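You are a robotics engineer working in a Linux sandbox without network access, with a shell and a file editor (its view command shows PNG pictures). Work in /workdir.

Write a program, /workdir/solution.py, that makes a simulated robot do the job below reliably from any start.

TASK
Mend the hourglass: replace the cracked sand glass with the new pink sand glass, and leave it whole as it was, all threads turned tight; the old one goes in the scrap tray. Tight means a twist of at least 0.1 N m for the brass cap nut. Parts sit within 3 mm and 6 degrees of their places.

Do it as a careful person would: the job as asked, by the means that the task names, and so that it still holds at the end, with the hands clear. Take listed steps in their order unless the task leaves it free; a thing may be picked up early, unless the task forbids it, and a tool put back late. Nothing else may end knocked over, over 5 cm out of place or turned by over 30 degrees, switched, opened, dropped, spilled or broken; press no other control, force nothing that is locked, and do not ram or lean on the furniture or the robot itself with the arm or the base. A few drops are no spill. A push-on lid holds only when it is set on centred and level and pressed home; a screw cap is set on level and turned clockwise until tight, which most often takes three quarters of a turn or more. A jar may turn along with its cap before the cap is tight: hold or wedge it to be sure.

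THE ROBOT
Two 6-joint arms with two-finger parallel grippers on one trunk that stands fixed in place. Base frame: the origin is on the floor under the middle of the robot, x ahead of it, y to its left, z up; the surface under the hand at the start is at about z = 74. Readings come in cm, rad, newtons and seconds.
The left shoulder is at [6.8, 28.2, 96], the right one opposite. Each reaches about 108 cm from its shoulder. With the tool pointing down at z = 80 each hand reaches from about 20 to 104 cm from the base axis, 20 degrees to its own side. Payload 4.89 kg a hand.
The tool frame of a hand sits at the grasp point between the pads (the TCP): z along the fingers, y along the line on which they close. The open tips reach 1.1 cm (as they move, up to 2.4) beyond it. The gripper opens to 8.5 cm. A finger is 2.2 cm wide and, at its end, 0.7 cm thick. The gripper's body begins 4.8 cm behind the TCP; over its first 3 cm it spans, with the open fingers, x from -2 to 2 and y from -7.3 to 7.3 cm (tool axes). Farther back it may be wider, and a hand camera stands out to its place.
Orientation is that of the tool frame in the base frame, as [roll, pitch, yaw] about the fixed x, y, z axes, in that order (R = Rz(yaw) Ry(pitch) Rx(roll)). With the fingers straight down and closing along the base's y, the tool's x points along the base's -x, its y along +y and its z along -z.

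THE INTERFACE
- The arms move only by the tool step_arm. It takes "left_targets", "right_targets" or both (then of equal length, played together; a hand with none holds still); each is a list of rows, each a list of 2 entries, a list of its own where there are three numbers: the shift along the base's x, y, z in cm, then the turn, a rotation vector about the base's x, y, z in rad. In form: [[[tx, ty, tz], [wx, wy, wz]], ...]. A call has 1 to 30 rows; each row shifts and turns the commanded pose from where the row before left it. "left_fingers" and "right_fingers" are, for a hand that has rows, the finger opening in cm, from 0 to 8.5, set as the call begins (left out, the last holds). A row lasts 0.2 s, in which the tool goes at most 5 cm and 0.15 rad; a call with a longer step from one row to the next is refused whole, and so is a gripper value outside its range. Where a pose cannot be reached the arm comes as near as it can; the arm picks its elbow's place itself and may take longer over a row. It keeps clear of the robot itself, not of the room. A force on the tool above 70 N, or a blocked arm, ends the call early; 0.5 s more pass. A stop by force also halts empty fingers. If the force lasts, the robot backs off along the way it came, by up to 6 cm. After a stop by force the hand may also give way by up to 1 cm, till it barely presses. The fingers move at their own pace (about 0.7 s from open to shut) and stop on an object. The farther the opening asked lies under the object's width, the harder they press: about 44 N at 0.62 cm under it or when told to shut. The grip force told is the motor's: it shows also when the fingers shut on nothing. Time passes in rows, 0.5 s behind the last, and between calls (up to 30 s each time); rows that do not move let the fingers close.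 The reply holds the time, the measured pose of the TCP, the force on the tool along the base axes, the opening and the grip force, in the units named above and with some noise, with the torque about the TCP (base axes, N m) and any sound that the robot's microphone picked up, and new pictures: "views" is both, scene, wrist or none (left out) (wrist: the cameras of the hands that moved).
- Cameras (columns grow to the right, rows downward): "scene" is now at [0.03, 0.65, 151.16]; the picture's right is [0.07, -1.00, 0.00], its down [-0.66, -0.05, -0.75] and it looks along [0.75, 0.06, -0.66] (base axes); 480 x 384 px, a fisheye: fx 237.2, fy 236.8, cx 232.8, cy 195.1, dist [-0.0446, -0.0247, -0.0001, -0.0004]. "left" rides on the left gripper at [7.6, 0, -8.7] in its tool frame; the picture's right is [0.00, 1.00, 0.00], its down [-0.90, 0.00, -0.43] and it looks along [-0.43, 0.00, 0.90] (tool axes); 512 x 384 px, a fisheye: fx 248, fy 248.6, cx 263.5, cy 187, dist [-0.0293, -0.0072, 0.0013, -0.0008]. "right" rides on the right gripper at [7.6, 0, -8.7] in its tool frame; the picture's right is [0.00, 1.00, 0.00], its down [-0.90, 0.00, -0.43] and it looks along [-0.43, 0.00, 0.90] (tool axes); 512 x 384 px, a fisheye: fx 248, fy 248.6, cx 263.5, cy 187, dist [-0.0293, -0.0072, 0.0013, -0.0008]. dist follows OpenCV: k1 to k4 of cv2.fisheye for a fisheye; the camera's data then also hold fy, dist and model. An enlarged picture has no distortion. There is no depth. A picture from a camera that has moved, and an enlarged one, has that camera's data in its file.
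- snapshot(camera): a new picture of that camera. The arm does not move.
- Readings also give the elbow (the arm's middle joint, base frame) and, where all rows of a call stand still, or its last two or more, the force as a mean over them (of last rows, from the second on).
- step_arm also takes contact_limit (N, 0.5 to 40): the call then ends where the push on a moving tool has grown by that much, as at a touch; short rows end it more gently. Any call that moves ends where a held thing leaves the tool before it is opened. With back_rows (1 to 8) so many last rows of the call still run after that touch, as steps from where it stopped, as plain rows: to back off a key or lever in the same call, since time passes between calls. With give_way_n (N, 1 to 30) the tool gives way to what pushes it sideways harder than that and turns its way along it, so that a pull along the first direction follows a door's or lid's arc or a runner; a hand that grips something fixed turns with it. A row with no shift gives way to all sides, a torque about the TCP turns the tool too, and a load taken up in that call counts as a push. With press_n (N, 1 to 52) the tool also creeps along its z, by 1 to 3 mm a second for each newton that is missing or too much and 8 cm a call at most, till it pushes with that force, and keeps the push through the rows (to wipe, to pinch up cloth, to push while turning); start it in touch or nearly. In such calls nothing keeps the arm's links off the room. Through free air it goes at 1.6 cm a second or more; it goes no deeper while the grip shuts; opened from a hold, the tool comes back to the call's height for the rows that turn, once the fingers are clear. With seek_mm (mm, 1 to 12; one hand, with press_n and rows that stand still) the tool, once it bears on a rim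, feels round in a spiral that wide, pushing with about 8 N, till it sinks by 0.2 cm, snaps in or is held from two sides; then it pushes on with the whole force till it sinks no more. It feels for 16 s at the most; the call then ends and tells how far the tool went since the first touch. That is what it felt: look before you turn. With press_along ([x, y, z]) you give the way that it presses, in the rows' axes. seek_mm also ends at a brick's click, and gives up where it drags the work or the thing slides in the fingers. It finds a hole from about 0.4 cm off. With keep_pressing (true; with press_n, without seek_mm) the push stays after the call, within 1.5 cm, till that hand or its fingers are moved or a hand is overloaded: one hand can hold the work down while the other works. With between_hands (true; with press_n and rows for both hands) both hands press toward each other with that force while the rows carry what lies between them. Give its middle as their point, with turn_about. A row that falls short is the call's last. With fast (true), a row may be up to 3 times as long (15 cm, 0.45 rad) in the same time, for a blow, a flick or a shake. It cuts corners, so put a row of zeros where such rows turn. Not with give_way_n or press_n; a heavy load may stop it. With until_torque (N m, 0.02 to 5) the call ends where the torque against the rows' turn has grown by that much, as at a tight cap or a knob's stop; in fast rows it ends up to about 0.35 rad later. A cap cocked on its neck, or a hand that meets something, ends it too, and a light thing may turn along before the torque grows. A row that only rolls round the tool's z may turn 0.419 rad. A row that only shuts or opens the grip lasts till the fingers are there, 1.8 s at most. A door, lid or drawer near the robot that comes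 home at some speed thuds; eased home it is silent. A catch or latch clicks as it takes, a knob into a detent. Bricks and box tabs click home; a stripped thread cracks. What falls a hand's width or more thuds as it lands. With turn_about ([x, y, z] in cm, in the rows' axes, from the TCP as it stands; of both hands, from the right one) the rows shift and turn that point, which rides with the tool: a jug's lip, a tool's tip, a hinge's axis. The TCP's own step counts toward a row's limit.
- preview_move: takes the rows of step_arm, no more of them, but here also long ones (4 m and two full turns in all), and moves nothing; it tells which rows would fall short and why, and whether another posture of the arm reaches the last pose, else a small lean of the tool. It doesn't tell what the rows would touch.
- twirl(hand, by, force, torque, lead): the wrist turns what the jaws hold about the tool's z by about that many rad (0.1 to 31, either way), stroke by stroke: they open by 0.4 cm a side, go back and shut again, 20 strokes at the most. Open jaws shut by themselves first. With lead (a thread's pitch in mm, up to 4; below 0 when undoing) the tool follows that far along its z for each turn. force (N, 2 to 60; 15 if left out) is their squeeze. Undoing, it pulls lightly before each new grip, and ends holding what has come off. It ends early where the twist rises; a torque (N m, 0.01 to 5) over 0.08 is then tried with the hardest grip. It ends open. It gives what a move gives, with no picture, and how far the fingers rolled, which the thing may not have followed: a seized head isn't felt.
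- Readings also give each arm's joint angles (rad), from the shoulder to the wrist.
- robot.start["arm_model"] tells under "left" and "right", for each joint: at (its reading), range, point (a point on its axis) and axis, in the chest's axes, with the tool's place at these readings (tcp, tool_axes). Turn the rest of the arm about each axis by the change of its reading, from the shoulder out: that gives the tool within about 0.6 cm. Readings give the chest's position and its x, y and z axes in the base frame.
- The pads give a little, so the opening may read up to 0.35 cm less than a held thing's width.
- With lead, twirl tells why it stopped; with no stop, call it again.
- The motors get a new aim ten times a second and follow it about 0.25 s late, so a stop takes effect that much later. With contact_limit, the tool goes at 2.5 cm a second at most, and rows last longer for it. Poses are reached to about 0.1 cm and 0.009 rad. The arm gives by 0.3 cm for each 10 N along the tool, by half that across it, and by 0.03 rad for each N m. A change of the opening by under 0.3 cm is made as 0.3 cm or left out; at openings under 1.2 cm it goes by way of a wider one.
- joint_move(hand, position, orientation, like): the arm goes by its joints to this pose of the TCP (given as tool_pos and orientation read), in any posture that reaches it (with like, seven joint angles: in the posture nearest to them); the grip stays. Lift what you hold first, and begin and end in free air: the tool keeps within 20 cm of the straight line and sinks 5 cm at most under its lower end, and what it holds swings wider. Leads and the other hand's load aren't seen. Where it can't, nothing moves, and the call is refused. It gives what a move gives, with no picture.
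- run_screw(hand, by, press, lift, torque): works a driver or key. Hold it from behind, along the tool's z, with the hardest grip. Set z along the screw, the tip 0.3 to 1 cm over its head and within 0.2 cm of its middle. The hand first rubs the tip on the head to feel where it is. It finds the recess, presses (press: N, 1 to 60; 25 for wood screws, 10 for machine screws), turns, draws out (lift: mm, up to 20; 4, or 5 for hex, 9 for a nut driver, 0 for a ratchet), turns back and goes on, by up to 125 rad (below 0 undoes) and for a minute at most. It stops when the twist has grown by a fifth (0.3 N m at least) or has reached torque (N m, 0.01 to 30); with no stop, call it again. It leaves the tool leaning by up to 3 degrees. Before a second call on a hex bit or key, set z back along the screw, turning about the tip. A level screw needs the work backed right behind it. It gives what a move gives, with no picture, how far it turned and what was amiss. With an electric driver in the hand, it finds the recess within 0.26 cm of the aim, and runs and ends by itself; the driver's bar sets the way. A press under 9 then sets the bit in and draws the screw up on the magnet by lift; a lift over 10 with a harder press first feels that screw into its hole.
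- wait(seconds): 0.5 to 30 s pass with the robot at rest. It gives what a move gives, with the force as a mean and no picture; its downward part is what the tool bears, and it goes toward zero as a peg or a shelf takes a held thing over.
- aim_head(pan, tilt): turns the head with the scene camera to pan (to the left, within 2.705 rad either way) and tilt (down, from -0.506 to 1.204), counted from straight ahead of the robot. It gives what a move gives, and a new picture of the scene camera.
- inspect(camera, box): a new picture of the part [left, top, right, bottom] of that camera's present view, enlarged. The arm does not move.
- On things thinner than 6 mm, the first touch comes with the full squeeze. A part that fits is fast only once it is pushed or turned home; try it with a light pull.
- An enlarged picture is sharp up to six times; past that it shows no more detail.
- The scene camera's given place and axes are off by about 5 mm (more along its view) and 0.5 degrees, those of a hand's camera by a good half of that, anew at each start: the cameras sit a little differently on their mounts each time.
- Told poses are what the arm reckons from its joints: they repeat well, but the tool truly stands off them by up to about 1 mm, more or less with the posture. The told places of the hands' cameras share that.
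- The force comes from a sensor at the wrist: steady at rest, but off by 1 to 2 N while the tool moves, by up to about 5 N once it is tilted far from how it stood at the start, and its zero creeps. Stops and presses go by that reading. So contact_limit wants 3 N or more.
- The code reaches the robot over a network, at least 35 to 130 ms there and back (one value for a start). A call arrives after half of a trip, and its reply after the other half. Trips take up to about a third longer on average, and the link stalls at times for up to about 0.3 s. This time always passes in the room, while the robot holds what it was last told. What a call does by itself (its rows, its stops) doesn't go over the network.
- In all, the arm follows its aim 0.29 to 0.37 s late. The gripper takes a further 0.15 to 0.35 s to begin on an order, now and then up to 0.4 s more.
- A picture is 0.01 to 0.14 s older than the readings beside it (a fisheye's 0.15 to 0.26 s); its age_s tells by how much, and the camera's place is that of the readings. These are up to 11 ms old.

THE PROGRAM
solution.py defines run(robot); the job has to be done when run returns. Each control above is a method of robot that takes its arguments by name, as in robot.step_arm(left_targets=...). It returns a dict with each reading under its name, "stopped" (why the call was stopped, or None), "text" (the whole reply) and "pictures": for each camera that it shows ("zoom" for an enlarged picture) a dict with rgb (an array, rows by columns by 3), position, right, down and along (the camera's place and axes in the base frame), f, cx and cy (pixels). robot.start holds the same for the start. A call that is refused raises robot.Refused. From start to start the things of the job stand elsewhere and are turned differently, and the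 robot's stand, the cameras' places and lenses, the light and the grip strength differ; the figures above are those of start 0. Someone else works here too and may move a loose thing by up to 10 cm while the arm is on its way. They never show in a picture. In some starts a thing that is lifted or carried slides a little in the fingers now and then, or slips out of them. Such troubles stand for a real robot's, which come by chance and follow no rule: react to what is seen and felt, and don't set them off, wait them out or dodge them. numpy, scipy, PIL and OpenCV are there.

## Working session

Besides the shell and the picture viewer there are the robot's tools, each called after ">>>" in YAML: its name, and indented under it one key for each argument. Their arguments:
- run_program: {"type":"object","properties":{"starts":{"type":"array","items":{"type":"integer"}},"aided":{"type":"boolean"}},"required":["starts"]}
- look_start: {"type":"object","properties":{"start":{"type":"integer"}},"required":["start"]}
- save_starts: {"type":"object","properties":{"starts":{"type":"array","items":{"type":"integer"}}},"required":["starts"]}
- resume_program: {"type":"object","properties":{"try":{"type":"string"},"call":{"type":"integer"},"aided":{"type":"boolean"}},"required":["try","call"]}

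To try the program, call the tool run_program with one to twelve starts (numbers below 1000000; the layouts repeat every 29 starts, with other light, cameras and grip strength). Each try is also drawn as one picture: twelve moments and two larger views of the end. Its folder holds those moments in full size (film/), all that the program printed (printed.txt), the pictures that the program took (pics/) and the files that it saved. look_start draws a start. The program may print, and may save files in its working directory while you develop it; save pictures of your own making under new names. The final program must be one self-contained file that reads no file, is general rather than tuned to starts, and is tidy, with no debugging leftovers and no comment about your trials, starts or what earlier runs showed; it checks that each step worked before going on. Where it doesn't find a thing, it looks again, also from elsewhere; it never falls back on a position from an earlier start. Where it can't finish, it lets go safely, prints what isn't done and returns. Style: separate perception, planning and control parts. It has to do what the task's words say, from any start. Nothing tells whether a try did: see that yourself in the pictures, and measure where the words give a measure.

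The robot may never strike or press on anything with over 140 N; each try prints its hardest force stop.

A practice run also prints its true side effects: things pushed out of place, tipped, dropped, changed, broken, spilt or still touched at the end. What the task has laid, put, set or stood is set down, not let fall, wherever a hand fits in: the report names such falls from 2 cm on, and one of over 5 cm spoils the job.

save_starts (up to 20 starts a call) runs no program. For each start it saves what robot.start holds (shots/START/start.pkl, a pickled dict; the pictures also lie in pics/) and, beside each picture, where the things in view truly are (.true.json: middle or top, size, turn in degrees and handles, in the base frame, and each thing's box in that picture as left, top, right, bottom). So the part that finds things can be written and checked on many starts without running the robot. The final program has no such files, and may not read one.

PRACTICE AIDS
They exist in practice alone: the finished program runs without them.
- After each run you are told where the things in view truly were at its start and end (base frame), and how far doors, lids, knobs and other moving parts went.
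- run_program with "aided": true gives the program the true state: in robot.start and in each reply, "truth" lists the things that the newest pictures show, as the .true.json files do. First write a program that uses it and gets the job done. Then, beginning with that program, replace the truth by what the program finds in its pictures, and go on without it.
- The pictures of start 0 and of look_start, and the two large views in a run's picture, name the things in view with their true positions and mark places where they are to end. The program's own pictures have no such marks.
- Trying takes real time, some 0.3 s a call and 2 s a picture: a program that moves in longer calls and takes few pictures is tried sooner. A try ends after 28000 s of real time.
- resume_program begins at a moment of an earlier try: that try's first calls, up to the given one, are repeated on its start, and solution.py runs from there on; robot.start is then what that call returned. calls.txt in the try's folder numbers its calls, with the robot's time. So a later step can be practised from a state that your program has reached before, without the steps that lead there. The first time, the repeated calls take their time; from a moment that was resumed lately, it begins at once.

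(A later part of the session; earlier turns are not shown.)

```bash
cd /workdir && cat src/g_skills.py
```

```text
# ---------------------------------------------------------------------------
# Control: skills that join looking, planning and moving
# ---------------------------------------------------------------------------

TABLE_MIDDLE = np.array([76.0, 0.0, 74.0])      # roughly: where to look first
TABLE_RADIUS = 42.0
REST = {"left": Pose(np.array([46.0, 38.0, 110.0]), FINGERS_DOWN),
        "right": Pose(np.array([46.0, -38.0, 110.0]), FINGERS_DOWN)}
FREE_HEIGHT = 25.0      # over the table: there the empty hand passes over everything
EASY_REACH = 78.0       # from an arm's root: there the hand stands upright with room to spare
MOUNT_DOUBT = np.array([0.3, 0.3, 0.3, 0.006, 0.006, 0.006])
FEELERS = [np.zeros(3), np.zeros(3), *circle(np.zeros(3), 0.09, 4)]


class Workshop:
    def __init__(self, robot):
        self.link = Link(robot)
        self.head, self.left, self.right = Head(self.link), Hand(self.link, "left"), Hand(self.link, "right")
        self.scene = Scene(TABLE_MIDDLE[2])
        self.bad_spots = []

    # Moving about

    def cross(self, hand, goal, fingers=None):
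        """Up, and across to a pose over the goal: high with an empty hand, no higher than needed with a part."""
        points, floor = hand_hull(max(hand.opening, fingers or 0)), self.scene.table_level + FREE_HEIGHT
        heavy = hand.part is self.scene.frame
        if hand.part:
            carried = hand.part.hull(hand.hold)
            points, fingers = np.vstack([points, carried]), None
            floor = self.scene.board_level + (0.9 if heavy else 4.5) + goal.place[2] - goal.out(carried)[:, 2].min()
        if span(goal.place - hand.pose.place) < 3:
            floor = 0.0
        table = (TABLE_MIDDLE, np.inf, self.scene.table_level + 0.8)
        first, last = crossing(points, hand.pose, goal, floor, self.scene.obstacles(1.5) + [table])
        pace, climb = 2.0 if hand.part else 4.0, first.place[2] - hand.pose.place[2]
        if climb > 0.3:
            within = hand.drawn_in(first)
            if span(within.place - first.place) > 0:
                hand.rise(min(climb, 5.0), pace)
            hand.go(within, pace)
        if hand.go(hand.drawn_in(last), 0.7 if heavy else pace, fingers, touch=8 * heavy):
            raise Trouble("the hourglass met something on its way")

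    def travel(self, hand, goal, fingers=None):
        if goal is not REST[hand.name]:
            self.make_way_for(hand)
        if hand.unwinding(goal).any():
            self.cross(hand, hand.pose.nudged(np.r_[np.zeros(3), hand.unwinding(goal)]))
        self.cross(hand, goal, fingers)
        for pose in (goal.shifted(UP * min(hand.pose.place[2] - goal.place[2], 5.0)), goal):
            if np.linalg.norm(pose.place - hand.pose.place) > 0.4 and hand.go(pose, 1.0, touch=6):
                raise Trouble("something is in the hand's way")

    def withdraw(self, hand):
        if np.linalg.norm(hand.pose.place - REST[hand.name].place) > 1:
            self.travel(hand, REST[hand.name])

    def make_way_for(self, hand):
        self.withdraw(self.right if hand is self.left else self.left)

    # Looking

    def view_round(self, hand, part, points):
        """A view of these points that knows what may hide the part."""
        view = hand.look(points)
        if part.state == HELD:
            return view
        view.blockers = [(other.shape, other.pose) for other in self.scene.loose(part)
                         if other is not self.scene.frame or part.state == RESTING]
        if hand.part:
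            solid = [Lathe("held", lathe.profile[1:-1], lathe.at) for lathe in hand.part.round_pieces]
            view.blockers.append((solid, view.tool @ hand.hold))
        return view

    def view_of(self, hand, part, margin=0.6):
        return self.view_round(hand, part, np.vstack([circle(point, margin, 4) for point in part.hull(part.pose)]))

    def measure(self, hand, part, thorough=False):
        """Updates the pose of a resting part from where the hand is now. Returns whether it was there."""
        view, levels = self.view_of(hand, part), self.scene.levels(part.place)
        fit = track(view, part)
        if thorough or not is_sure(fit, part):
            where = (view, part, part.place, 4.0, levels, self.scene.taken(part))
            fit = best_of([fit, spot(*where, part.postures)], part)
            leaning = spot(*where, (UPRIGHT,) if fit else (UPRIGHT, *part.leanings), LOOSE)
            if leaning and leaning.score > (fit.score + 0.1 if fit else 0.38):
                part.pose = leaning.pose
                return True
        if fit:
            part.seen_at(fit.pose, levels)
        return fit is not None

    def measure_stud(self, hand, seat):
        offset = stud_offset(hand.look(circle(seat.place, 1.0)), seat)
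        if offset is not None:
            self.scene.frame.pose = self.scene.frame.pose.shifted(offset)

    def views_from_afar(self, hand, part):
        """Views, each with its middle: of the part's last place from several sides, along the table, from the head."""
        last = at_height(part.place, self.scene.table_level)
        stations = [(last, side) for side in (0.0, 0.9, -0.9, 2.0, -2.0)]
        stations += [(at_height(TABLE_MIDDLE + [-4, y, 0], last[2]), 0.0) for y in (0, 20, -20, 40, -40)]
        for centre, side in stations if not hand.part or hand.part in self.scene.nuts else ():
            yaw = hand.outward(centre) + side
            self.travel(hand, hand.drawn_in(Pose(centre + UP * 36 - 9 * heading(yaw), pointing(yaw))), OPEN)
            yield self.view_round(hand, part, circle(centre, 24.0)), centre
        self.withdraw(hand)
        yield self.head.look(TABLE_MIDDLE, TABLE_RADIUS), last

    def search(self, hand, part):
        """Looks for a part that is not where it was."""
        scene = self.scene
        scene.note(part, RESTING)
        for view, centre in self.views_from_afar(hand, part):
            fit = spot_stray(view, scene, part, centre)
            if fit:
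                part.seen_at(fit.pose, scene.levels(fit.pose.out(part.centre)))
                if view.tool is None or self.measure(hand, part, thorough=True):
                    return
        scene.note(part, ASTRAY)
        part.start_afresh()
        raise Trouble(f"the {part.name} is nowhere to be seen")

    def find(self, hand, part, vantage, fingers=None):
        """Brings the hand to vantage(pose of the part) and measures the resting part from there."""
        self.make_way_for(hand)
        searched = False
        for _ in range(6):
            if part.state == ASTRAY:
                self.search(hand, part)
                searched = True
            before = part.pose
            self.travel(hand, vantage(before), fingers)
            if not self.measure(hand, part, thorough=searched):
                part.misses += [part.place] * searched
                self.scene.note(part, ASTRAY)
            elif (span(part.place - before.out(part.centre)) < 1.5
                  and angle_between(part.pose.axes[:, 2], before.axes[:, 2]) < 0.3):
                return
        raise Trouble(f"the {part.name} cannot be made out")

    def look_at_frame(self, hand):
        def vantage(frame):
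            choices = (pointing(hand.outward(frame.place), lean) for lean in np.arange(0, 0.7, 0.1))
            return hand.first_in_reach(Pose(frame.out(UP * STUD_TOP) - 7.0 * axes[:, 2], axes) for axes in choices)

        self.find(hand, self.scene.frame, vantage, OPEN)

    def look_for_tray(self):
        """With the head, past the withdrawn hands."""
        for hand in (self.left, self.right):
            self.withdraw(hand)
        seen = spot_tray(self.head.look(self.scene.tray.place, 26.0), self.scene.tray.place, 26.0)
        if not seen:
            raise Trouble("the tray is nowhere to be seen")
        return seen

    def calibrate(self, hand):
        """Learns how the hand's camera really sits, from views all round the frame."""
        frame = self.scene.frame
        level = frame.pose.place[2]
        self.look_at_frame(hand)
        frame.rest_at(Pose(at_height(frame.pose.place, level), frame.pose.axes), self.scene.levels(frame.place))
        views = []
        for roll in (-2.1, 2.1, 0.0):
            hand.wind(roll)
            views.append(self.view_of(hand, frame, 1.5))
        hand.go(hand.drawn_in(hand.pose.shifted(6.0 * (UP - heading(hand.outward(frame.pose.place))))))
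        views.append(self.view_of(hand, frame, 1.5))
        if not calibrate(views, frame, MOUNT_DOUBT):
            raise Trouble(f"the views of the {hand.name} camera do not agree")
        hand.calibrated = True

    def check_hold(self, hand):
        """Measures how the held part sits in the fingers. If that fails, it is laid aside to be taken anew."""
        part = hand.part
        part.pose = hand.pose @ hand.hold
        view = self.view_of(hand, part, 1.2)
        fit = fit_loose(view, part, view.tool @ Pose(UP * min(hand.grip.beyond, 2.0)))
        if not fit:
            self.lay_aside(hand)
            raise Trouble(f"the {part.name} cannot be made out in the fingers")
        part.pose, hand.hold = fit.pose, view.tool.inverse() @ fit.pose

    # Taking

    def close_on(self, hand, part, grip, hardest=False):
        hand.grip = grip
        hand.set_fingers(0.0 if hardest else grip.shut)
        if not hand.is_gripping():
            raise Trouble(f"the fingers missed the {part.name}")

    def note_taken(self, hand, part):
        hand.part, hand.hold = part, squared(hand.grip, hand.pose.inverse() @ part.pose)
        part.start_afresh()
        self.scene.note(part, HELD)

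    def take(self, hand, part, grip, goal):
        """Comes onto a part and shuts the fingers on it."""
        way = way_out(goal.axes)
        near = goal.shifted(way * min((hand.pose.place - goal.place) @ way, 4.5))
        if hand.go(near, 1.0, grip.open, touch=5) or hand.go(goal, 0.5, touch=4):
            short = (hand.pose.place - goal.place) @ way
            if short > 0.5:
                raise Trouble(f"the fingers came down on the {part.name}")
            goal = goal.shifted(way * (short + 0.2))
        hand.settle(goal)
        self.close_on(hand, part, grip)
        self.note_taken(hand, part)

    def pick_up(self, hand, part, bound_for):
        """Lifts a loose part as it rests, in a grasp that also reaches the place that it is bound for."""
        def choice():
            for grip, goal in grasp_choices(part, hand.outward(part.place), self.scene):
                before = goal.shifted(way_out(goal.axes) * grip.stand_off)
                onward = bound_for is None or hand.reaches(goal.shifted(bound_for - part.pose.place + UP * 4.0), 2.5)
                if onward and hand.reaches(before):
                    return grip, goal, before
            part.misses.append(part.place)
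            self.scene.note(part, ASTRAY)
            raise Trouble(f"the {hand.name} hand cannot get at the {part.name}")

        try:
            self.find(hand, part, lambda _: choice()[2], GRIPS[part.name].usual.open)
            grip, goal, before = choice()
            if np.linalg.norm(turn_between(hand.pose.axes, goal.axes)) > 0.4:
                self.travel(hand, before)
            self.take(hand, part, grip, goal)
        except Trouble:
            part.foiled += [hand.pose.axes] * (part.state == RESTING)
            raise
        hand.rise(0.9 + max(self.scene.board_level + part.depth(part.pose.axes) - part.pose.place[2], 0.0), 0.4)

    def fetch(self, hand, part, bound_for=None):
        """Ends with a loose part upright in the hand. One that has toppled is first stood up."""
        for _ in range(6):
            if hand.part is not part:
                self.pick_up(hand, part, bound_for)
            self.check_hold(hand)
            if hand.grip is GRIPS[part.name].usual:
                return
            self.turn_over(hand)
        raise Trouble(f"the {part.name} does not stay upright")

    def mend_hold(self, hand):
        """Takes the held part anew from a free spot if it sits too badly in the fingers to go into the frame."""
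        part = hand.part
        if not is_fit_for_frame(hand.grip, hand.hold):
            self.park(hand, part.place)
            self.fetch(hand, part)

    def is_in_frame(self, hand, part):
        """Whether the plate or a glass is seen on or about its seat. If so, its pose is updated."""
        scene, last = self.scene, part.pose
        if part.state in (RESTING, HELD):
            return False
        if part.state == MOUNTED:
            self.look_at_frame(hand)
            last = scene.seat(part)
        part.pose = seat = scene.seat(part)
        if part.state == MOUNTED and part is scene.plate:
            return True
        self.travel(hand, Pose(scene.frame.pose.place + [-3.0, 0.0, 25.8], FINGERS_DOWN), OPEN)
        view = self.view_of(hand, part, 0.6 * part.radius)
        fit = track(view, part)
        if fit and fit.score > 0.4:
            part.rest_at(fit.pose)
            return True
        part.pose = seat.shifted(UP * 1.2)
        fit = fit_loose(view, part, Pose(seat.place))
        if part is scene.plate:
            fit = best_of([fit, spot_hanging(view, part, scene.frame.pose)], part)
        part.pose = fit.pose if fit else last
        if not fit:
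            scene.note(part, ASTRAY)
        return fit is not None

    def unhook(self, hand, plate):
        """Takes the plate by its rim from the stud on which it hangs."""
        grip, axis, outward = GRIPS[plate.name].from_above, plate.pose.axes[:, 2], hand.outward(plate.place)
        yaw = outward + wrapped(bearing(axis) + grip.sides[0] - outward, np.pi)
        goal = grasp(grip, plate.pose, aligning(heading(bearing(axis)), axis) @ pointing(yaw))
        self.travel(hand, goal.shifted(UP * grip.stand_off), grip.open)
        self.take(hand, plate, grip, goal)
        hand.rise(0.6, 0.2)
        hand.go(hand.pose.shifted(3.0 * axis), 0.5)

    def take_out(self, hand, part):
        """Lifts the plate or a glass clear of the studs, or fetches it if it is no longer in the frame."""
        in_frame = self.is_in_frame(hand, part)
        if in_frame and part.posture == LYING:
            self.unhook(hand, part)
        if not in_frame or hand.part:
            return self.fetch(hand, part)
        frame, grip = self.scene.frame.pose, GRIPS[part.name].usual
        goal = grasp(grip, part.pose, axes_in_frame(part, frame, hand.outward(frame.place)))
        self.travel(hand, Pose(at_height(goal.place, frame.place[2] + 22.5), goal.axes), grip.open)
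        self.take(hand, part, grip, goal)
        if hand.rise(frame.place[2] + STUD_TOP + 1.0 - part.pose.place[2] - part.heights[0], 0.5, touch=6):
            raise Trouble(f"the {part.name} does not come out")
        self.check_hold(hand)

    # Setting down

    def lower(self, hand, goal):
        """Lowers the held part onto the goal until it bears. Returns how far over the goal it does."""
        for _ in range(3):
            before = hand.pose.place[2]
            if not hand.go(goal.shifted(UP * -0.6), 0.12, touch=5 if hand.part is self.scene.frame else 3):
                return -0.6
            if hand.pose.place[2] < goal.place[2] + 0.25 or hand.pose.place[2] > before - 0.15:
                break
        return hand.pose.place[2] - goal.place[2]

    def let_go(self, hand, state, clear=5.0):
        part, hand.part = hand.part, None
        part.pose = hand.pose @ hand.hold
        self.scene.note(part, state)
        hand.set_fingers(hand.grip.open)
        hand.go(hand.pose.shifted(way_out(hand.pose.axes) * clear), 1.0)

    def set_down(self, hand, pose, axes, keyed=False):
        """Sets the held part down in a pose, lets go and makes sure that it stays."""
        part = hand.part
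        for _ in range(3):
            self.travel(hand, setting(hand.hold, pose.shifted(UP * 1.2), axes, keyed))
            self.check_hold(hand)
            goal = setting(hand.hold, pose, axes, keyed)
            hand.go(goal.shifted(UP * 0.8), 0.5, touch=6)
            if abs(self.lower(hand, goal)) < 0.55:
                break
        else:
            self.bad_spots.append((pose.place, 5.0))
            raise Trouble(f"the {part.name} found no footing")
        self.let_go(hand, RESTING, hand.grip.stand_off)
        part.rest_at(part.pose, [pose.place[2] - part.depth(pose.axes)])
        if not self.measure(hand, part):
            self.scene.note(part, ASTRAY)
            raise Trouble(f"the {part.name} is not where it was set down")

    def parking(self, hand, wish):
        """A place on the bare table where the hand can come at its part again."""
        scene, part = self.scene, hand.part
        taken = [(other.place, other.radius + (13.0 if other.heights[1] > 5 else part.radius + 4.5))
                 for other in scene.loose()]
        place = free_spot(scene.table, wish, part.radius + 2.5, taken + self.bad_spots, [(hand.root, EASY_REACH)])
        return at_height(place, scene.table_level)

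    def park(self, hand, wish):
        place = self.parking(hand, wish)
        self.set_down(hand, hand.part.resting(place, np.eye(3)), pointing(hand.outward(place), hand.grip.lean))

    def lay_aside(self, hand):
        """Lowers the held part onto the table by feel alone, however it hangs in the fingers."""
        part = hand.part
        pose = part.resting(self.parking(hand, hand.pose.place), (hand.pose @ hand.hold).axes)
        hand.rise(part.radius)
        self.travel(hand, pose.shifted(UP * (part.radius + 2.0)) @ hand.hold.inverse())
        hand.rise(-part.radius - 4.0, 0.15, touch=5)
        self.let_go(hand, RESTING)

    def turning_place(self, hand):
        """A free place, and a heading, at which the held part can be laid and then be stood up."""
        part, grip, inward = hand.part, GRIPS[hand.part.name].to_stand_up, -np.sign(hand.root[1])
        for ahead, aside, swerve in product((50, 44), range(0, 50, 7), (0.3, 0.0, -0.3, 0.7, -0.7)):
            place = self.parking(hand, hand.root + [ahead, inward * aside, 0.0])
            yaw = hand.outward(place) + swerve * inward
            lying = part.resting(place, posed(LYING, yaw))
            goal = grasp(grip, lying, pointing(yaw, grip.lean))
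            before = goal.shifted(way_out(goal.axes) * grip.stand_off)
            hull = np.vstack([part.hull(lying), goal.out(hand_hull(grip.open)), before.out(hand_hull(grip.open))])
            on_table = self.scene.room(lying.out(UP * part.heights[1])) > 1.0
            if on_table and is_clear(hull, self.scene.obstacles(1.5)) and hand.reaches(before):
                return place, yaw
        raise Trouble(f"there is no room to stand the {part.name} up")

    def turn_over(self, hand):
        """Sets down a toppled part, one step nearer to standing upright."""
        part, grip, grips = hand.part, hand.grip, GRIPS[hand.part.name]
        place, yaw = self.turning_place(hand)
        if grip is grips.to_stand_up:
            turn, axes = posed(UPRIGHT), pointing(yaw, grip.lean + LYING)
        elif grip is grips.to_lay_down:
            turn, axes = posed(LYING, yaw + np.pi), pointing(yaw, grip.lean - LYING)
        else:
            turn, axes = posed(LYING, yaw), turned(UP * (yaw - bearing(part.pose.axes[:, 2]))) @ hand.pose.axes
        self.set_down(hand, part.resting(place, turn), axes)

    def insert(self, hand, rest, lead_in, clear, aside=0.0):
        """Brings the held part over the frame and lowers it until it bears, at the height rest over its seat.

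        It is looked at from the height clear, with the hand aside if the part would hide the frame,
        and goes straight down from the height lead_in.
        """
        scene, part = self.scene, hand.part

        def over(frame, height):
            seat, axes = scene.seat(part, frame), axes_in_frame(part, frame, hand.outward(frame.place))
            if not part.is_round:
                spin = bearing(axes @ hand.hold.axes[:, 0]) - seat.yaw
                seat = Pose.upright(seat.place, seat.yaw + spin - wrapped(spin, TURN / 3))
            return setting(hand.hold, seat.shifted(UP * height), axes, keyed=not part.is_round)

        for feeler in FEELERS:
            self.find(hand, scene.frame, lambda frame: over(frame, clear).shifted(
                aside * heading(hand.outward(frame.place))))
            if aside:
                self.travel(hand, over(scene.frame.pose, clear))
            self.check_hold(hand)
            if not is_fit_for_frame(hand.grip, hand.hold):
                raise Trouble(f"the {part.name} has slid in the fingers")
            if part in scene.nuts:
                self.measure_stud(hand, scene.seat(part))
            above, goal = (over(scene.frame.pose, height).shifted(feeler) for height in (lead_in, rest))
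            hand.go(over(scene.frame.pose, clear), 0.5)
            if not hand.go(above, 0.5, touch=4):
                hand.settle(above, hand.hold.place, 0.05)
                if abs(self.lower(hand, goal)) < 0.25:
                    return
            hand.rise(over(scene.frame.pose, clear).place[2] - hand.pose.place[2], 0.5, touch=8)
        raise Trouble(f"the {part.name} does not go into its place")
```

```bash
cd /workdir && cat src/d_finding.py
```

```text
# ---------------------------------------------------------------------------
# Perception: finding the parts
# ---------------------------------------------------------------------------

LOOSE = np.array([0.5, 0.5, 0.5, 0.1, 0.1, 0.15])
MOUNTED, RESTING, HELD, ASTRAY = "mounted", "resting", "held", "astray"
UPRIGHT, LYING, UPSIDE_DOWN = 0.0, np.pi / 2, np.pi       # postures: the tilt of a part's axis
ASKEW = 0.08                                              # a tall part with one side on the edge of the board
PROPPED = (0.5, 1.0, 2.1, 2.6)


def posed(posture, yaw=0.0):
    return turned(UP * yaw) @ turned([0, posture, 0])


@dataclass(eq=False)
class Part:
    """A thing of the job: how it looks, where it belongs in the frame, and where it was last seen."""
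    name: str
    shape: list
    state: str
    seat: np.ndarray = None
    postures: tuple = (UPRIGHT,)
    leanings: tuple = PROPPED       # tilts at which it may rest on the edge of, or against, something else
    tint: tuple = None      # colour of a patch on it, the patch's height, its least and greatest area
    pose: Pose = field(default_factory=lambda: Pose(np.zeros(3)))
    misses: list = field(default_factory=list)      # places where it seemed to be, but could not be had
    foiled: list = field(default_factory=list)      # tool axes with which the hand did not get at it

    def start_afresh(self):
        self.misses, self.foiled = [], []

    @property
    def heights(self):
        ends = [lathe.at[2] + lathe.profile[k, 1] for lathe in self.shape for k in (0, -1)]
        return min(ends), max(ends)

    @property
    def radius(self):
        return max(span(lathe.at) + lathe.profile[:, 0].max() for lathe in self.shape)

    @property
    def round_pieces(self):
        return [lathe for lathe in self.shape if span(lathe.at) == 0]

    @property
    def is_round(self):
        return len(self.round_pieces) == len(self.shape)

    @property
    def posture(self):
        return min(self.postures, key=lambda posture: abs(posture - self.pose.tilt))

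    @property
    def centre(self):
        """The point of its axis by which it is looked for and placed."""
        return UP * (self.tint[1] if self.tint else np.mean(self.heights))

    @property
    def place(self):
        return self.pose.out(self.centre)

    def depth(self, axes):
        """How far it reaches under its origin when it is turned like this."""
        down = [span(axes[:, 2]), -axes[2, 2]]
        return max((lathe.profile @ down).max() + lathe.at[2] * down[1] for lathe in self.round_pieces)

    def resting(self, place, axes):
        """Its pose when it is turned like this and rests at a place."""
        return Pose(at_height(place - axes @ self.centre, place[2] + self.depth(axes)), axes)

    def rest_at(self, pose, levels=None):
        """Takes over a pose, brought into the nearest posture, on the nearest of some levels or on its own."""
        height, self.pose, axis = self.pose.place[2], pose, pose.axes[:, 2]
        axes = aligning(axis, posed(self.posture, bearing(axis))[:, 2]) @ pose.axes
        heights = [height] if levels is None else np.array(levels) + self.depth(axes)
        self.pose = Pose(at_height(pose.place, min(heights, key=lambda z: abs(z - pose.place[2]))), axes)

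    def seen_at(self, pose, levels):
        """Takes over a measured pose, brought to rest on one of some levels unless it is clearly propped up."""
        self.rest_at(pose, levels)
        if angle_between(pose.axes[:, 2], self.pose.axes[:, 2]) > 0.035 or pose.place[2] > self.pose.place[2] + 1.0:
            self.pose = pose

    def hull(self, pose):
        """Points round its two ends."""
        return pose.out(np.vstack([circle(UP * z, self.radius) for z in self.heights]))


def tinted(view, tint):
    """Mask of the pixels of a colour, judged against the white of the table."""
    rgb = cv2.GaussianBlur(view.rgb, (0, 0), 1.0) + 1
    high, low = rgb.max(axis=2), rgb.min(axis=2)
    pale = (high - low < 0.2 * high) & (high > 100) & (high < 252)
    rgb /= np.median(rgb[pale], axis=0) if pale.mean() > 0.02 else 180
    red, green, blue = np.moveaxis(rgb, 2, 0)
    return {"table": (rgb.min(axis=2) > 0.88 * rgb.max(axis=2)) & (green > 0.5),
            "brass": (red > 1.05 * green) & (red < 1.65 * green) & (green > 1.45 * blue) & (red > 0.25),
            "pink": (red > 1.3 * green) & (blue > 1.06 * green) & (red > 1.15 * blue),
            "red": (red > 1.3 * green) & (blue < 1.15 * green) & (blue > 0.8 * green) & (red > 0.4)}[tint]


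def ground_plan(view, tint, centre, radius, step):
    """Points of the level plane round a centre, and which of them show a colour."""
    ticks = np.arange(-radius, radius, step)
    points = centre + np.stack([*np.meshgrid(ticks, ticks), np.zeros((len(ticks),) * 2)], axis=-1)
    return points, (view.sample(tinted(view, tint).astype(np.float32), view.project(points)) > 0.5).astype(np.uint8)


def patches(view, tint, centre, radius, step=0.2):
    """Pose, area and (short, long) sides of each patch of a colour on the level of centre, nearest first."""
    points, mask = ground_plan(view, tint, centre, radius, step)
    mask = cv2.morphologyEx(mask, cv2.MORPH_CLOSE, np.ones((3, 3), np.uint8))
    found = []
    for outline in cv2.findContours(mask, cv2.RETR_EXTERNAL, cv2.CHAIN_APPROX_SIMPLE)[0]:
        middle, sides, angle = cv2.minAreaRect(outline)
        pose = Pose.upright(points[0, 0] + step * np.r_[middle, 0], np.radians(angle + 90 * (sides[0] > sides[1])))
        found.append((pose, cv2.contourArea(cv2.convexHull(outline)) * step ** 2, np.sort(sides) * step))
    return sorted(found, key=lambda patch: span(patch[0].place - centre))


class EdgeMaps:
    """Edges of a view by their direction, spread out so that a coarse grid of poses cannot miss them."""

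    def __init__(self, view, spread):
        self.view = view
        angles = np.arange(8) * np.pi / 8
        along_x, along_y = view.slopes
        across = np.array([np.linalg.norm(along_x * np.cos(a) + along_y * np.sin(a), axis=2) for a in angles])
        beliefs = view.belief(0.6 * np.maximum(across - np.roll(across, 4, axis=0), 0))
        beliefs *= across > 0.9 * across.max(axis=0)
        disc = cv2.getStructuringElement(cv2.MORPH_ELLIPSE, (2 * spread + 1,) * 2)
        self.maps = np.array([cv2.GaussianBlur(cv2.dilate(layer.astype(np.float32), disc), (0, 0), spread / 2)
                              for layer in beliefs])

    def scores(self, shape, pose, shifts):
        trace = Trace(self.view, shape, pose)
        some = slice(None, None, len(trace.points) // 150 + 1)
        normals = trace.normals[some]
        layers = np.round(np.arctan2(normals[:, 1], normals[:, 0]) * 8 / np.pi).astype(int) % 8
        pixels = np.round(self.view.project(pose.out(trace.points[some]) + shifts[:, None])).astype(int)
        inside = np.all((pixels >= 0) & (pixels < self.view.size), axis=-1)
        pixels *= inside[..., None]
        return (self.maps[layers, pixels[..., 1], pixels[..., 0]] * inside).sum(axis=1) / (len(layers) + 15)


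edge_maps = lru_cache(maxsize=4)(EdgeMaps)


def scan(view, part, place, radius, turns, count):
    """The likeliest few poses of a part that rests within a radius of a place, turned in one of these ways."""
    scale = view.scale(place + UP * part.heights[1])
    step = max(radius / 50, 2.5 / scale)
    maps = edge_maps(view, int(0.6 * step * scale) + 1)
    ticks = np.arange(-int(radius / step), int(radius / step) + 1) * step
    shifts = np.array([(x, y, 0) for x in ticks for y in ticks if np.hypot(x, y) <= radius])
    tile = 0.25 * np.linalg.norm(place + UP * part.heights[1] - view.camera().place)
    tiles = np.round(shifts / tile) * tile
    scores = np.zeros((len(shifts), len(turns)))
    for middle in np.unique(tiles, axis=0):
        own = np.all(tiles == middle, axis=1)
        for k, axes in enumerate(turns):
            scores[own, k] = maps.scores(part.round_pieces, part.resting(place + middle, axes), shifts[own] - middle)
    poses = []
    for _ in range(count):
        best, k = np.unravel_index(np.argmax(scores), scores.shape)
        scores[np.linalg.norm(shifts - shifts[best], axis=1) < 4 * step] = 0
        spins = [0.0] if part.is_round else np.radians(np.arange(-60, 60, 3))
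        spun = [part.resting(place + shifts[best], turns[k] @ turned(UP * spin)) for spin in spins]
        poses.append(max(spun, key=lambda pose: maps.scores(part.shape, pose, np.zeros((1, 3)))[0]))
    return poses, step


def confirmed(fit, part, score=0.33, share=0.2):
    """Whether a fit shows the part: its outline and, if it is upright, most of what is in sight at its three posts."""
    at_posts = sorted(found for name, found in fit.support.items() if name[:-1] in ("nut", "stud", "hole")) or [0.0]
    return (fit.score > score and fit.points > 50
            and (part.is_round or fit.pose.tilt > 1.0 or at_posts[len(at_posts) // 2] > share))


def is_sure(fit, part):
    return fit is not None and confirmed(fit, part, 0.45, 0.33)


def best_of(fits, part, score=0.33):
    """The best fit that shows the part, or None. One that rests on few edges counts for less."""
    return max((fit for fit in fits if fit and confirmed(fit, part, score)),
               key=lambda fit: fit.score * min(fit.points / 150, 1.0) ** 0.5, default=None)


def resting(view):
    """How far the fit of a thing that rests on a known level may shift and turn."""
    return np.array([1.0, 1.0, view.doubt, 0.002, 0.002, 0.1])


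def track(view, part, score=0.33):
    """The part's fit if it is still about where it was."""
    return best_of([fit_shape([view], part.shape, part.pose, resting(view), 0.35 + view.doubt)], part, score)


def fits_near(view, part, centre, radius, postures, freedom):
    """Fits from the likeliest poses of a part that rests on the level of centre."""
    areas = [(centre, radius, 3)]
    if part.tint and radius > 2.5:
        tint, height, least, most = part.tint
        areas = [(at_height(patch.place, centre[2]), 1.5, 1)
                 for patch, area, _ in patches(view, tint, centre + UP * height, radius + 2)
                 if least < area < most and view.shows(patch.place[None]).all()][:6]
    for (place, reach, count), posture in product(areas, postures):
        yaws = [part.pose.yaw] if posture in (UPRIGHT, UPSIDE_DOWN) else np.arange(32) * TURN / 32
        turns = [posed(posture, yaw) @ turned(UP * (part.pose.yaw - yaw)) for yaw in yaws]
        poses, step = scan(view, part, place, reach, turns, count)
        if posture == LYING:
            poses += [pose @ Pose(UP * sum(part.heights), posed(UPSIDE_DOWN)) for pose in poses]
        yield from (fit_shape([view], part.shape, pose, freedom, 1.5 * step + freedom[2]) for pose in poses)


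def spot(view, part, centre, radius, levels, taken=(), postures=(UPRIGHT,), freedom=None):
    """The best fit of the part on one of these levels within a radius of centre, but outside the taken discs."""
    def is_in_bounds(place):
        return span(place - centre) < radius + 1.0 and all(span(place - middle) > size for middle, size in taken)

    freedom = resting(view) if freedom is None else freedom
    best = None
    for error in view.height_errors:
        fits = [fit for level in levels
                for fit in fits_near(view, part, at_height(centre, level + error), radius, postures, freedom)]
        best = best_of([best, *(fit for fit in fits if is_in_bounds(fit.pose.out(part.centre)))], part)
        if is_sure(best, part):
            break
    return best


def spot_stray(view, scene, part, centre):
    """The best fit of a part that may rest anywhere round a centre, in any posture."""
    taken, frame, fits = scene.taken(part) + [(place, 2.0) for place in part.misses], scene.frame, []
    if part is not frame:
        view.blockers.append(([Lathe("frame", [(frame.radius + 0.6, 0), (frame.radius, PLATE_TOP)])], frame.pose))
        if part in scene.nuts and scene.plate.state == MOUNTED:
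            fits.append(spot(view, part, frame.place, frame.radius - 1.0, [scene.plate_level], taken, part.postures))
        taken.append((frame.place, frame.radius))
    fits.append(spot(view, part, centre, 22.0, scene.levels(), taken, part.postures))
    if ASKEW in part.leanings and not is_sure(fits[-1], part):
        fits.append(spot(view, part, centre, 22.0, [scene.table_level], taken, (ASKEW,), LOOSE))
    return best_of(fits, part)


def fit_loose(view, part, pivot):
    """The fit of a part that may have shifted or spun from its pose, or swung about the place and y axis of a pivot."""
    fit = best_of([fit_shape([view], part.shape, part.pose, LOOSE, reach) for reach in (0.25, 0.7)], part)
    if is_sure(fit, part):
        return fit
    local = pivot.inverse() @ part.pose
    starts = [pivot.nudged(np.r_[-UP * slide, pivot.axes[:, 1] * swing]) @ local
              for slide in (0.0, 0.6, 1.2) for swing in (0.0, -0.07, 0.07, -0.17, 0.17, -0.35, 0.35)]
    if not part.is_round:
        starts += [part.pose @ Pose.upright(np.zeros(3), spin) for spin in np.radians(np.arange(-60, 60, 8))]
    return best_of([fit_shape([view], part.shape, start, LOOSE, 0.5) for start in starts] + [fit], part)


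def spot_hanging(view, plate, frame):
    """The fit of the plate if it hangs on a stud by the ring on its underside."""
    hooks = [(frame.out(post + UP * STUD_TOP), posed(1.36, frame.yaw + bearing(post) + side))
             for post in POSTS for side in np.linspace(-1.5, 1.5, 21)]
    return best_of([fit_shape([view], plate.round_pieces, Pose(stud + axes @ [2.05, 0.0, 1.5], axes), LOOSE, 0.8)
                    for stud, axes in hooks], plate)


def nut_height(view, nut, seat):
    """How high a nut is over its seat, or None if it is not on its stud."""
    freedom = np.array([0.04, 0.04, 0.3, 0.01, 0.01, 0.0])
    fit = best_of([fit_shape([view], nut.shape, seat.shifted(UP * raised), freedom, 0.2)
                   for raised in np.linspace(0, THREAD, 3)], nut)
    return fit and fit.pose.place[2] - seat.place[2]


def stud_offset(view, seat):
    """How far from a nut's seat its bare stud really is, which the plate's loose fit hides. None if it is not seen."""
    freedom = np.array([0.3, 0.3, 0.02, 0.002, 0.002, 0.0])
    fit = max((fit_shape([view], stud_shape(STUD_TOP - PLATE_TOP), seat.shifted(shift), freedom, 0.25)
               for shift in (np.zeros(3), *circle(np.zeros(3), 0.18, 6))), key=lambda fit: fit.score)
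    return at_height(fit.pose.place - seat.place, 0.0) if fit.score > 0.3 else None


def spot_tray(view, centre, radius):
    """Pose of the red scrap tray, whose foot is on the level of centre."""
    found = patches(view, "red", centre + UP * (TRAY_RIM - 0.7), radius, 0.3)
    trays = [(np.abs(sides - TRAY_SIZE).max(), pose) for pose, _, sides in found]
    misfit, pose = min(trays, key=lambda tray: tray[0], default=(np.inf, None))
    return Pose(at_height(pose.place, centre[2]), pose.axes) if misfit < 4.0 else None


def bare_table(view, centre, radius):
    """Points on the level of the table, and how far inside (below zero: outside) its bare top each is."""
    step = 0.5
    points, mask = ground_plan(view, "table", centre, radius, step)
    mask = cv2.morphologyEx(cv2.medianBlur(mask, 3), cv2.MORPH_OPEN, np.ones((9, 9), np.uint8))
    mask[[0, -1]] = mask[:, [0, -1]] = 0
    inside, outside = (cv2.distanceTransform(side, cv2.DIST_L2, 5) for side in (mask, 1 - mask))
    return points.reshape(-1, 3), step * (inside - outside).ravel()


def calibrate(views, part, mount_freedom):
    """Corrects the mount error that these views of a standing part share. Returns whether they then agree."""
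    mount_error, level = views[0].mount_error, part.pose.place[2]
    singles = [spot(view, part, part.pose.place, 7 * mount_freedom[0], [level]) for view in views]
    pairs = [(view, fit) for view, fit in zip(views, singles) if fit]
    if len(pairs) < max(2, len(views) - 1):
        return False
    system = np.vstack([np.c_[np.eye(3)[:, :2], -view.camera().axes * mount_freedom[:3]] for view, _ in pairs]
                       + [np.c_[np.zeros((3, 2)), 0.03 * np.eye(3)]])
    seen = np.concatenate([fit.pose.place - UP * level for _, fit in pairs] + [np.zeros(3)])
    solution = np.linalg.lstsq(system, seen, rcond=None)[0]
    before, pose = mount_error.copy(), Pose.upright([*solution[:2], level], pairs[0][1].pose.yaw)
    mount_error[:3] += solution[2:] * mount_freedom[:3]
    for reach in (0.25, 0.1):
        fit = fit_shape(views, part.shape, pose, np.array([1.0, 1.0, 0.01, 0.002, 0.002, 0.1]), reach, mount_freedom)
        mount_error += fit.mount_change
        pose = fit.pose
    if fit.score < 0.8 * np.mean([single.score for _, single in pairs]):
        mount_error[:] = before
        return False
    part.rest_at(pose)
    return True


class Scene:
    """What is known of the things on the table."""

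    def __init__(self, table_level):
        self.table_level = table_level
        self.table = self.tray = None
        any_way = (UPRIGHT, LYING, UPSIDE_DOWN)
        glass = {"seat": UP * GLASS_SEAT, "postures": (UPRIGHT, LYING), "leanings": (ASKEW, *PROPPED)}
        self.frame = Part("hourglass", [], RESTING, leanings=(ASKEW,))
        self.plate = Part("end plate", plate_shape(), MOUNTED, UP * PLATE_TOP, any_way)
        self.nuts = [Part("cap nut", nut_shape(), MOUNTED, post + UP * PLATE_TOP, any_way,
                          tint=("brass", 1.2, 1.0, 12.0)) for post in POSTS]
        self.old_glass = Part("cracked glass", glass_shape(pink=False), MOUNTED, **glass)
        self.new_glass = Part("pink glass", glass_shape(pink=True), RESTING, tint=("pink", 2.5, 5.0, 45.0), **glass)
        self.note(self.frame, RESTING)

    @property
    def board_level(self):
        return self.table_level + BOARD_THICKNESS

    @property
    def plate_level(self):
        return self.frame.pose.place[2] + PLATE_TOP

    def levels(self, place=None):
        """The levels on which a thing may rest, anywhere or under a point."""
        if place is None:
            return [self.table_level, self.board_level]
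        if place[2] > self.plate_level and span(place - self.frame.place) < self.frame.radius:
            return [self.plate_level]
        if self.in_tray(place):
            return [self.board_level + TRAY_FLOOR]
        return [self.table_level] * int(self.room(place) > -2.0) + [self.board_level] * int(self.room(place) < 2.0)

    def room(self, place):
        """How far inside the bare part of the table a place is."""
        points, bare = self.table
        return bare[np.argmin(np.linalg.norm(points - place, axis=1))]

    def set_table_level(self, level):
        shift, self.table_level = UP * (level - self.table_level), level
        self.tray = self.tray.shifted(shift)
        for part in self.loose():
            part.pose = part.pose.shifted(shift)

    def note(self, part, state):
        part.state = state
        self.frame.shape = frame_shape(self.plate.state == MOUNTED,
                                       [k for k, nut in enumerate(self.nuts) if nut.state == MOUNTED])

    def loose(self, but=None):
        """The parts that rest somewhere by themselves."""
        return [part for part in (self.frame, self.plate, *self.nuts, self.old_glass, self.new_glass)
                if part.state == RESTING and part is not but]

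    def taken(self, but):
        """Discs round the other parts, so that they are not mistaken for this one."""
        seats = [self.seat(nut).place for nut in self.nuts if nut.state == MOUNTED and but in self.nuts]
        return [(place, 1.5) for place in seats + [part.place for part in self.loose(but)]]

    def seat(self, part, frame=None):
        return (frame or self.frame.pose) @ Pose(part.seat)

    def in_tray(self, place):
        return np.all(np.abs(self.tray.into(place)[:2]) < TRAY_SIZE / 2 - 1.0)

    def obstacles(self, margin, but=None):
        """Middle, radius and top of upright cylinders that hold the loose parts and the tray's walls."""
        found = []
        for part in self.loose(but):
            hull = part.hull(part.pose)
            middle, top = hull.mean(axis=0), hull[:, 2].max()
            if part is self.frame and self.plate.state == MOUNTED:
                found += [(part.pose.out(lathe.at), 1.1, top) for lathe in part.shape
                          if lathe.at[2] + lathe.profile[-1, 1] > STUD_TOP]
                top = self.plate_level
            found.append((middle, max(span(point - middle) for point in hull), top))
        behind_wall = TRAY_SIZE / 2 + (0.6 if but and self.in_tray(but.place) else -1.0)
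        for way in circle(np.zeros(3), 1.0, 60):
            wall = self.tray.out(way / np.abs(way[:2] / behind_wall).max())
            found.append((wall, 2.0, wall[2] + TRAY_RIM))
        return [(middle, radius + margin, top + 0.4 * margin) for middle, radius, top in found]
```

```bash
cd /workdir && cat src/f_control.py && cat src/c_vision.py
```

```text
# ---------------------------------------------------------------------------
# Control: the robot's head and hands
# ---------------------------------------------------------------------------

STILL = [[0.0, 0.0, 0.0], [0.0, 0.0, 0.0]]


class Link:
    """Passes calls to the robot and keeps its newest readings."""

    def __init__(self, robot):
        self.robot, self.readings, self.at_rest = robot, dict(robot.start), True

    def call(self, control, **arguments):
        try:
            reply = getattr(self.robot, control)(**arguments)
        except self.robot.Refused as refusal:
            raise Trouble(f"the robot refused {control}: {refusal}") from refusal
        if control != "preview_move":
            self.readings.update(reply)
            self.at_rest = control not in ("step_arm", "aim_head")
        return reply

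    def enlarge(self, camera, lens, pose, points):
        """An enlarged picture of the part of a fisheye camera's view that holds these points."""
        if not self.at_rest:
            self.call("wait", seconds=0.5)
        local = pose.into(points)
        off_axis = np.maximum(np.linalg.norm(local[:, :2], axis=1), 1e-6)
        angle = np.minimum(np.arctan2(off_axis, local[:, 2]), 0.9)
        angle *= np.polyval([*lens.get("dist", [])[::-1], 1], angle ** 2)
        pixels = [lens["cx"], lens["cy"]] + lens["f"] * local[:, :2] * (angle / off_axis)[:, None]
        size = np.array(np.shape(lens["rgb"])[1::-1]) - 1
        half = np.clip(np.ptp(pixels, axis=0).max() / 2 + 8, 45, size.min() / 2)
        middle = np.clip((pixels.min(axis=0) + pixels.max(axis=0)) / 2, half, size - half)
        box = [int(value) for value in (*(middle - half), *(middle + half))]
        return self.call("inspect", camera=camera, box=box)["pictures"]["zoom"]


class Head:
    def __init__(self, link):
        self.link, self.lens = link, link.readings["pictures"]["scene"]

    def look(self, centre, radius):
        """Turns to a point and returns a view of the level disc round it."""
        sight = centre - camera_pose(self.lens).place
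        self.lens = self.link.call("aim_head", pan=float(bearing(sight)),
                                   tilt=float(np.arctan2(-sight[2], span(sight))))["pictures"]["scene"]
        picture = self.link.enlarge("scene", self.lens, camera_pose(self.lens), circle(centre, radius))
        return View(picture, np.zeros(6), 0.8)


class Hand:
    def __init__(self, link, name):
        self.link, self.name = link, name
        self.lens = link.readings["pictures"][name]
        self.mount = self.pose.inverse() @ camera_pose(self.lens)
        self.mount_error, self.calibrated = np.zeros(6), False
        model = link.readings["arm_model"][name]
        self.root = np.array(model["point"][0]) + link.readings["chest position"]
        self.wrist_sense = np.sign(np.dot(model["axis"][-1], self.pose.axes[:, 2]))
        self.part = self.grip = self.hold = None    # what it carries, how, and that part's pose in the tool frame

    def reading(self, what):
        return self.link.readings[f"{self.name}_{what}"]

    @property
    def pose(self):
        return Pose(np.array(self.reading("tool_pos"), float),
                    Rotation.from_euler("xyz", self.reading("orientation")).as_matrix())

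    @property
    def opening(self):
        return self.reading("grip_width")

    @property
    def roll(self):
        """Angle of the wrist, clockwise from the middle of its range."""
        return self.wrist_sense * self.reading("joint angles")[-1]

    def felt_twist(self, count):
        """Mean of some readings of the torque with which the fingers, at rest, turn something clockwise."""
        return np.mean([self.link.call("wait", seconds=0.5)[f"{self.name}_moment"][2] for _ in range(count)])

    def outward(self, point):
        return bearing(point - self.root)

    def look(self, points):
        picture = self.link.enlarge(self.name, self.lens, self.pose @ self.mount, points)
        self.check_grip()
        return View(picture, self.mount_error, 0.04 if self.calibrated else 0.4,
                    camera_pose(picture) @ self.mount.inverse(), self.opening)

    def unwinding(self, goal):
        """The turn to the middle of the wrist's range, if the direct turn to a goal would pass its end."""
        return UP * self.roll * (abs(self.roll - turn_between(self.pose.axes, goal.axes)[2]) > 2.9)

    def reaches(self, goal, spare=1.5):
        shift, first = goal.place + spare * heading(self.outward(goal.place)) - self.pose.place, self.unwinding(goal)
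        rows = np.array([[np.zeros(3), first], [shift, turn_between(turned(first) @ self.pose.axes, goal.axes)]])
        return "fall short" not in self.link.call("preview_move", **{f"{self.name}_targets": rows.tolist()})["text"]

    def first_in_reach(self, goals):
        for goal in goals:
            if self.reaches(goal):
                return goal
        raise Trouble(f"a place is out of the {self.name} arm's reach")

    def drawn_in(self, goal):
        """The pose itself if it is in reach, else one that is nearer to the arm's root."""
        poses = (goal.shifted(-back * heading(self.outward(goal.place))) for back in np.arange(0, 21, 3))
        return next((pose for pose in poses if span(pose.place - self.root) < 72 or self.reaches(pose, 0.5)), goal)

    def is_gripping(self):
        return abs(self.opening - self.grip.width) < 0.6 and self.reading("grip_force") > 3

    def check_grip(self):
        if self.part and not self.is_gripping():
            part, self.part = self.part, None
            part.pose, part.state = self.pose @ self.hold, ASTRAY
            raise Trouble(f"the {part.name} has left the fingers")

    def play(self, rows, fingers=None, **limits):
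        """Runs rows. Returns whether one of the limits ended them; any other stop is trouble."""
        for first in range(0, len(rows), 30):
            arguments = {f"{self.name}_targets": np.array(rows[first:first + 30], float).tolist(), **limits}
            if fingers is not None:
                arguments[f"{self.name}_fingers"] = float(fingers)
            stop = self.link.call("step_arm", **arguments)["stopped"]
            self.check_grip()
            if stop and limits and ("changed by" in stop or "torque grew" in stop):
                return True
            if stop:
                raise Trouble(f"the {self.name} arm was stopped ({stop})")
        return False

    def set_fingers(self, opening):
        self.play([STILL], opening)

    def go(self, goal, pace=3.0, fingers=None, touch=None):
        """Goes straight to a pose, pace cm in a row. Returns whether it met a force of touch on the way."""
        shift, turn = goal.place - self.pose.place, turn_between(self.pose.axes, goal.axes)
        count = int(max(np.linalg.norm(shift) / pace, np.linalg.norm(turn) / 0.14)) + 1
        limits = {"contact_limit": touch} if touch else {}
        return self.play([[shift / count, turn / count]] * count, fingers, **limits)

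    def rise(self, height, pace=1.0, touch=None):
        return self.go(self.pose.shifted(UP * height), pace, touch=touch)

    def settle(self, goal, point=np.zeros(3), within=0.06):
        """Corrects the pose until a point of the tool frame is where the goal puts it."""
        for _ in range(3):
            if span(goal.out(point) - self.pose.out(point)) < within and abs(goal.place[2] - self.pose.place[2]) < 0.15:
                break
            self.go(goal, 0.5)

    def swing(self, angle, rise=0.0, pace=0.41, about=None, **limits):
        """Turns clockwise, seen from above, about the vertical through the TCP or another point."""
        count = int(abs(angle) / (pace if about is None else min(pace, 0.14))) + 1
        arm = np.zeros(3) if about is None else self.pose.place - about
        path = np.array([turned(-UP * angle * k / count) @ arm for k in range(count + 1)])
        return self.play([[step + UP * rise / count, -UP * angle / count] for step in np.diff(path, axis=0)], **limits)

    def wind(self, roll):
        """Rolls the wrist to this angle."""
        axis, angle = self.pose.axes[:, 2], roll - self.roll
        if lean_of(self.pose.axes) < 0.02:
            axis = -UP
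        count = int(abs(angle) / 0.41) + 1
        self.play([[np.zeros(3), axis * angle / count]] * count)


# ---------------------------------------------------------------------------
# Perception: pictures, and fitting shapes to their edges
# ---------------------------------------------------------------------------

SIGHT_STEPS = np.r_[np.arange(0.1, 2.5, 0.15), np.arange(2.5, 22, 0.5)]


def camera_pose(picture):
    return Pose(np.array(picture["position"], float),
                np.array([picture["right"], picture["down"], picture["along"]], float).T)


class View:
    """An enlarged (pinhole) picture. A view from a hand knows where its fingers are."""

    def __init__(self, picture, mount_error, doubt, tool=None, opening=0.0):
        self.rgb = np.asarray(picture["rgb"])[..., :3].astype(np.float32)
        self.told = camera_pose(picture)
        self.focal, self.centre = picture["f"], np.array([picture["cx"], picture["cy"]])
        self.size = np.array(self.rgb.shape[1::-1])
        self.mount_error, self.tool, self.opening = mount_error, tool, opening
        self.doubt = doubt      # how far off the camera's height may be
        self.height_errors = [0.0, -2.2 * doubt, 2.2 * doubt] if tool is not None and doubt > 0.1 else [0.0]
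        self.blockers = []
        smooth = cv2.GaussianBlur(self.rgb, (0, 0), 0.9)
        self.slopes = [cv2.Sobel(smooth, -1, *order, scale=1 / 8) for order in ((1, 0), (0, 1))]
        self.grain = max(0.5, np.percentile(np.linalg.norm(self.slopes[0], axis=2), 40))

    def camera(self, change=0.0):
        return self.told @ Pose(np.zeros(3)).nudged(self.mount_error + change)

    def project(self, points, change=0.0):
        local = self.camera(change).into(points)
        return self.centre + self.focal * local[..., :2] / np.maximum(local[..., 2:], 0.1)

    def scale(self, point):
        """Pixels to a cm at this point."""
        return self.focal / self.camera().into(point)[2]

    def shows(self, points, bodies=()):
        """Which points are in the picture and not behind the fingers or the (shape, pose) bodies."""
        pixels = self.project(points)
        free = np.all((pixels > 3) & (pixels < self.size - 4), axis=-1)
        rays = self.camera().place - points
        lengths = np.linalg.norm(rays, axis=1)[:, None]
        path = points[:, None] + (rays / lengths)[:, None] * np.minimum(SIGHT_STEPS, lengths)[..., None]
        for shape, pose in [*bodies, *self.blockers]:
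            local = pose.into(path)
            for lathe in shape:
                if lathe.opaque:
                    free &= ~lathe.holds(local).any(axis=1)
        if self.tool is not None:
            x, y, z = np.moveaxis(self.tool.into(path), -1, 0)
            x, y = np.abs(x), np.abs(y) - self.opening / 2
            tips = (x < 1.25) & (y > -0.12) & (y < 1.6) & (z < 2.5 - 0.1 * max(0, self.opening - 3))
            links = (x < 2.1) & (y > -0.12) & (y < 0.8 - z * 1.2) & (z < 0)
            palm = (x < 2.1) & (y < 4) & (z < -4.6)
            free &= ~(tips | links | palm).any(axis=1)
        return free

    @staticmethod
    def sample(image, pixels):
        grid = np.asarray(pixels, np.float32)
        flat = grid.reshape(len(grid), -1, 2)
        values = cv2.remap(image, flat, None, cv2.INTER_LINEAR, borderMode=cv2.BORDER_CONSTANT)
        return values.reshape(grid.shape[:-1] + image.shape[2:])

    def contrast(self, pixels, normals):
        """How clearly an edge runs through these pixels across these normals."""
        along_x, along_y = (self.sample(slope, pixels) for slope in self.slopes)
        across = np.linalg.norm(along_x * normals[..., :1] + along_y * normals[..., 1:], axis=-1)
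        lengthwise = np.linalg.norm(along_y * normals[..., :1] - along_x * normals[..., 1:], axis=-1)
        return np.maximum(across - lengthwise, 0)

    def belief(self, contrast):
        return contrast ** 2 / (contrast ** 2 + (2.0 + 3 * self.grain) ** 2)


class Trace:
    """The edges that a shape at a pose should show in a view."""

    def __init__(self, view, shape, pose):
        self.view = view
        found = [lathe.edges(pose.into(view.camera().place)) for lathe in shape]
        points, tangents = (np.vstack(column) for column in zip(*found))
        names = np.concatenate([[lathe.name] * len(edge[0]) for lathe, edge in zip(shape, found)])
        shown = view.shows(pose.out(points), [(shape, pose)])
        self.points, self.names = points[shown], names[shown]
        self.pixels = view.project(pose.out(self.points))
        ahead = view.project(pose.out(self.points + 0.01 * tangents[shown])) - self.pixels
        self.normals = ahead[:, ::-1] * [1, -1] / np.maximum(np.linalg.norm(ahead, axis=1), 1e-9)[:, None]

    def probe(self, reach):
        """Finds the picture's edges within this many pixels across each expected one."""
        steps = np.arange(-reach - 1, reach + 1.1, 0.5)
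        normals = self.normals[:, None]
        contrast = self.view.contrast(self.pixels[:, None] + normals * steps[:, None], normals)
        before, here, after = contrast[:, :-2], contrast[:, 1:-1], contrast[:, 2:]
        peak = (here > before) & (here >= after)
        self.offsets = steps[1:-1] + 0.25 * peak * (after - before) / np.maximum(2 * here - before - after, 1e-6)
        self.beliefs = peak * self.view.belief(here)
        self.strengths = peak * np.sqrt(here)

    def across(self, pose, change=0.0):
        return np.sum((self.view.project(pose.out(self.points), change) - self.pixels) * self.normals, axis=1)

    def match(self, across, slack):
        """Distance to the likeliest edge of each point, and the weight that it deserves."""
        gaps = self.offsets - across[:, None]
        nearness = 1 / (1 + (gaps / slack) ** 2) ** 2
        best = np.arange(len(gaps)), np.argmax(self.strengths * nearness, axis=1)
        return gaps[best], (self.beliefs * nearness)[best]


@dataclass
class Fit:
    pose: Pose
    support: dict       # for each piece of the shape: the share of its edges that was found
    score: float
    points: int         # how many points of its edges were in sight
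    mount_change: np.ndarray


def fit_shape(views, shape, pose, freedom, reach=0.3, mount_freedom=np.zeros(6)):
    """Refines a pose, and on request the camera's mount, until the shape lies on the views' edges.

    freedom tells how far each of the three shifts and three turns may plausibly go.
    """
    freedom = np.r_[freedom, mount_freedom]
    free = np.flatnonzero(freedom)
    state, traces, weights = np.zeros(12), [], []
    widest = max(3.0, reach * views[0].scale(pose.place))
    for slack in np.geomspace(widest * 0.7, 1.2, 4):
        current = pose.nudged(state[:6])
        traces = [trace for trace in (Trace(view, shape, current) for view in views) if len(trace.points)]
        if not traces:
            return Fit(pose, {}, 0.0, 0, np.zeros(6))

        def across(state):
            return [trace.across(pose.nudged(state[:6]), state[6:]) for trace in traces]

        for trace, offset in zip(traces, across(state)):
            trace.probe(int(2.5 * slack + np.abs(offset).max()))
        here = np.concatenate(across(state))
        slopes = np.array([np.concatenate(across(state + 1e-3 * freedom * np.eye(12)[k])) - here
                           for k in free]).T / 1e-3
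        for _ in range(8):
            gaps, weights = (np.concatenate(column) for column in zip(
                *(trace.match(offset, slack) for trace, offset in zip(traces, across(state)))))
            weighted = slopes.T * weights / (3 * slack) ** 2
            step = np.linalg.solve(weighted @ slopes + np.eye(len(free)),
                                   weighted @ gaps - state[free] / freedom[free])
            state[free] += step * freedom[free]
    names = np.concatenate([trace.names for trace in traces])
    support = {name: weights[names == name].mean() for name in set(names)}
    return Fit(pose.nudged(state[:6]), support, weights.mean(), len(weights), state[6:])
```

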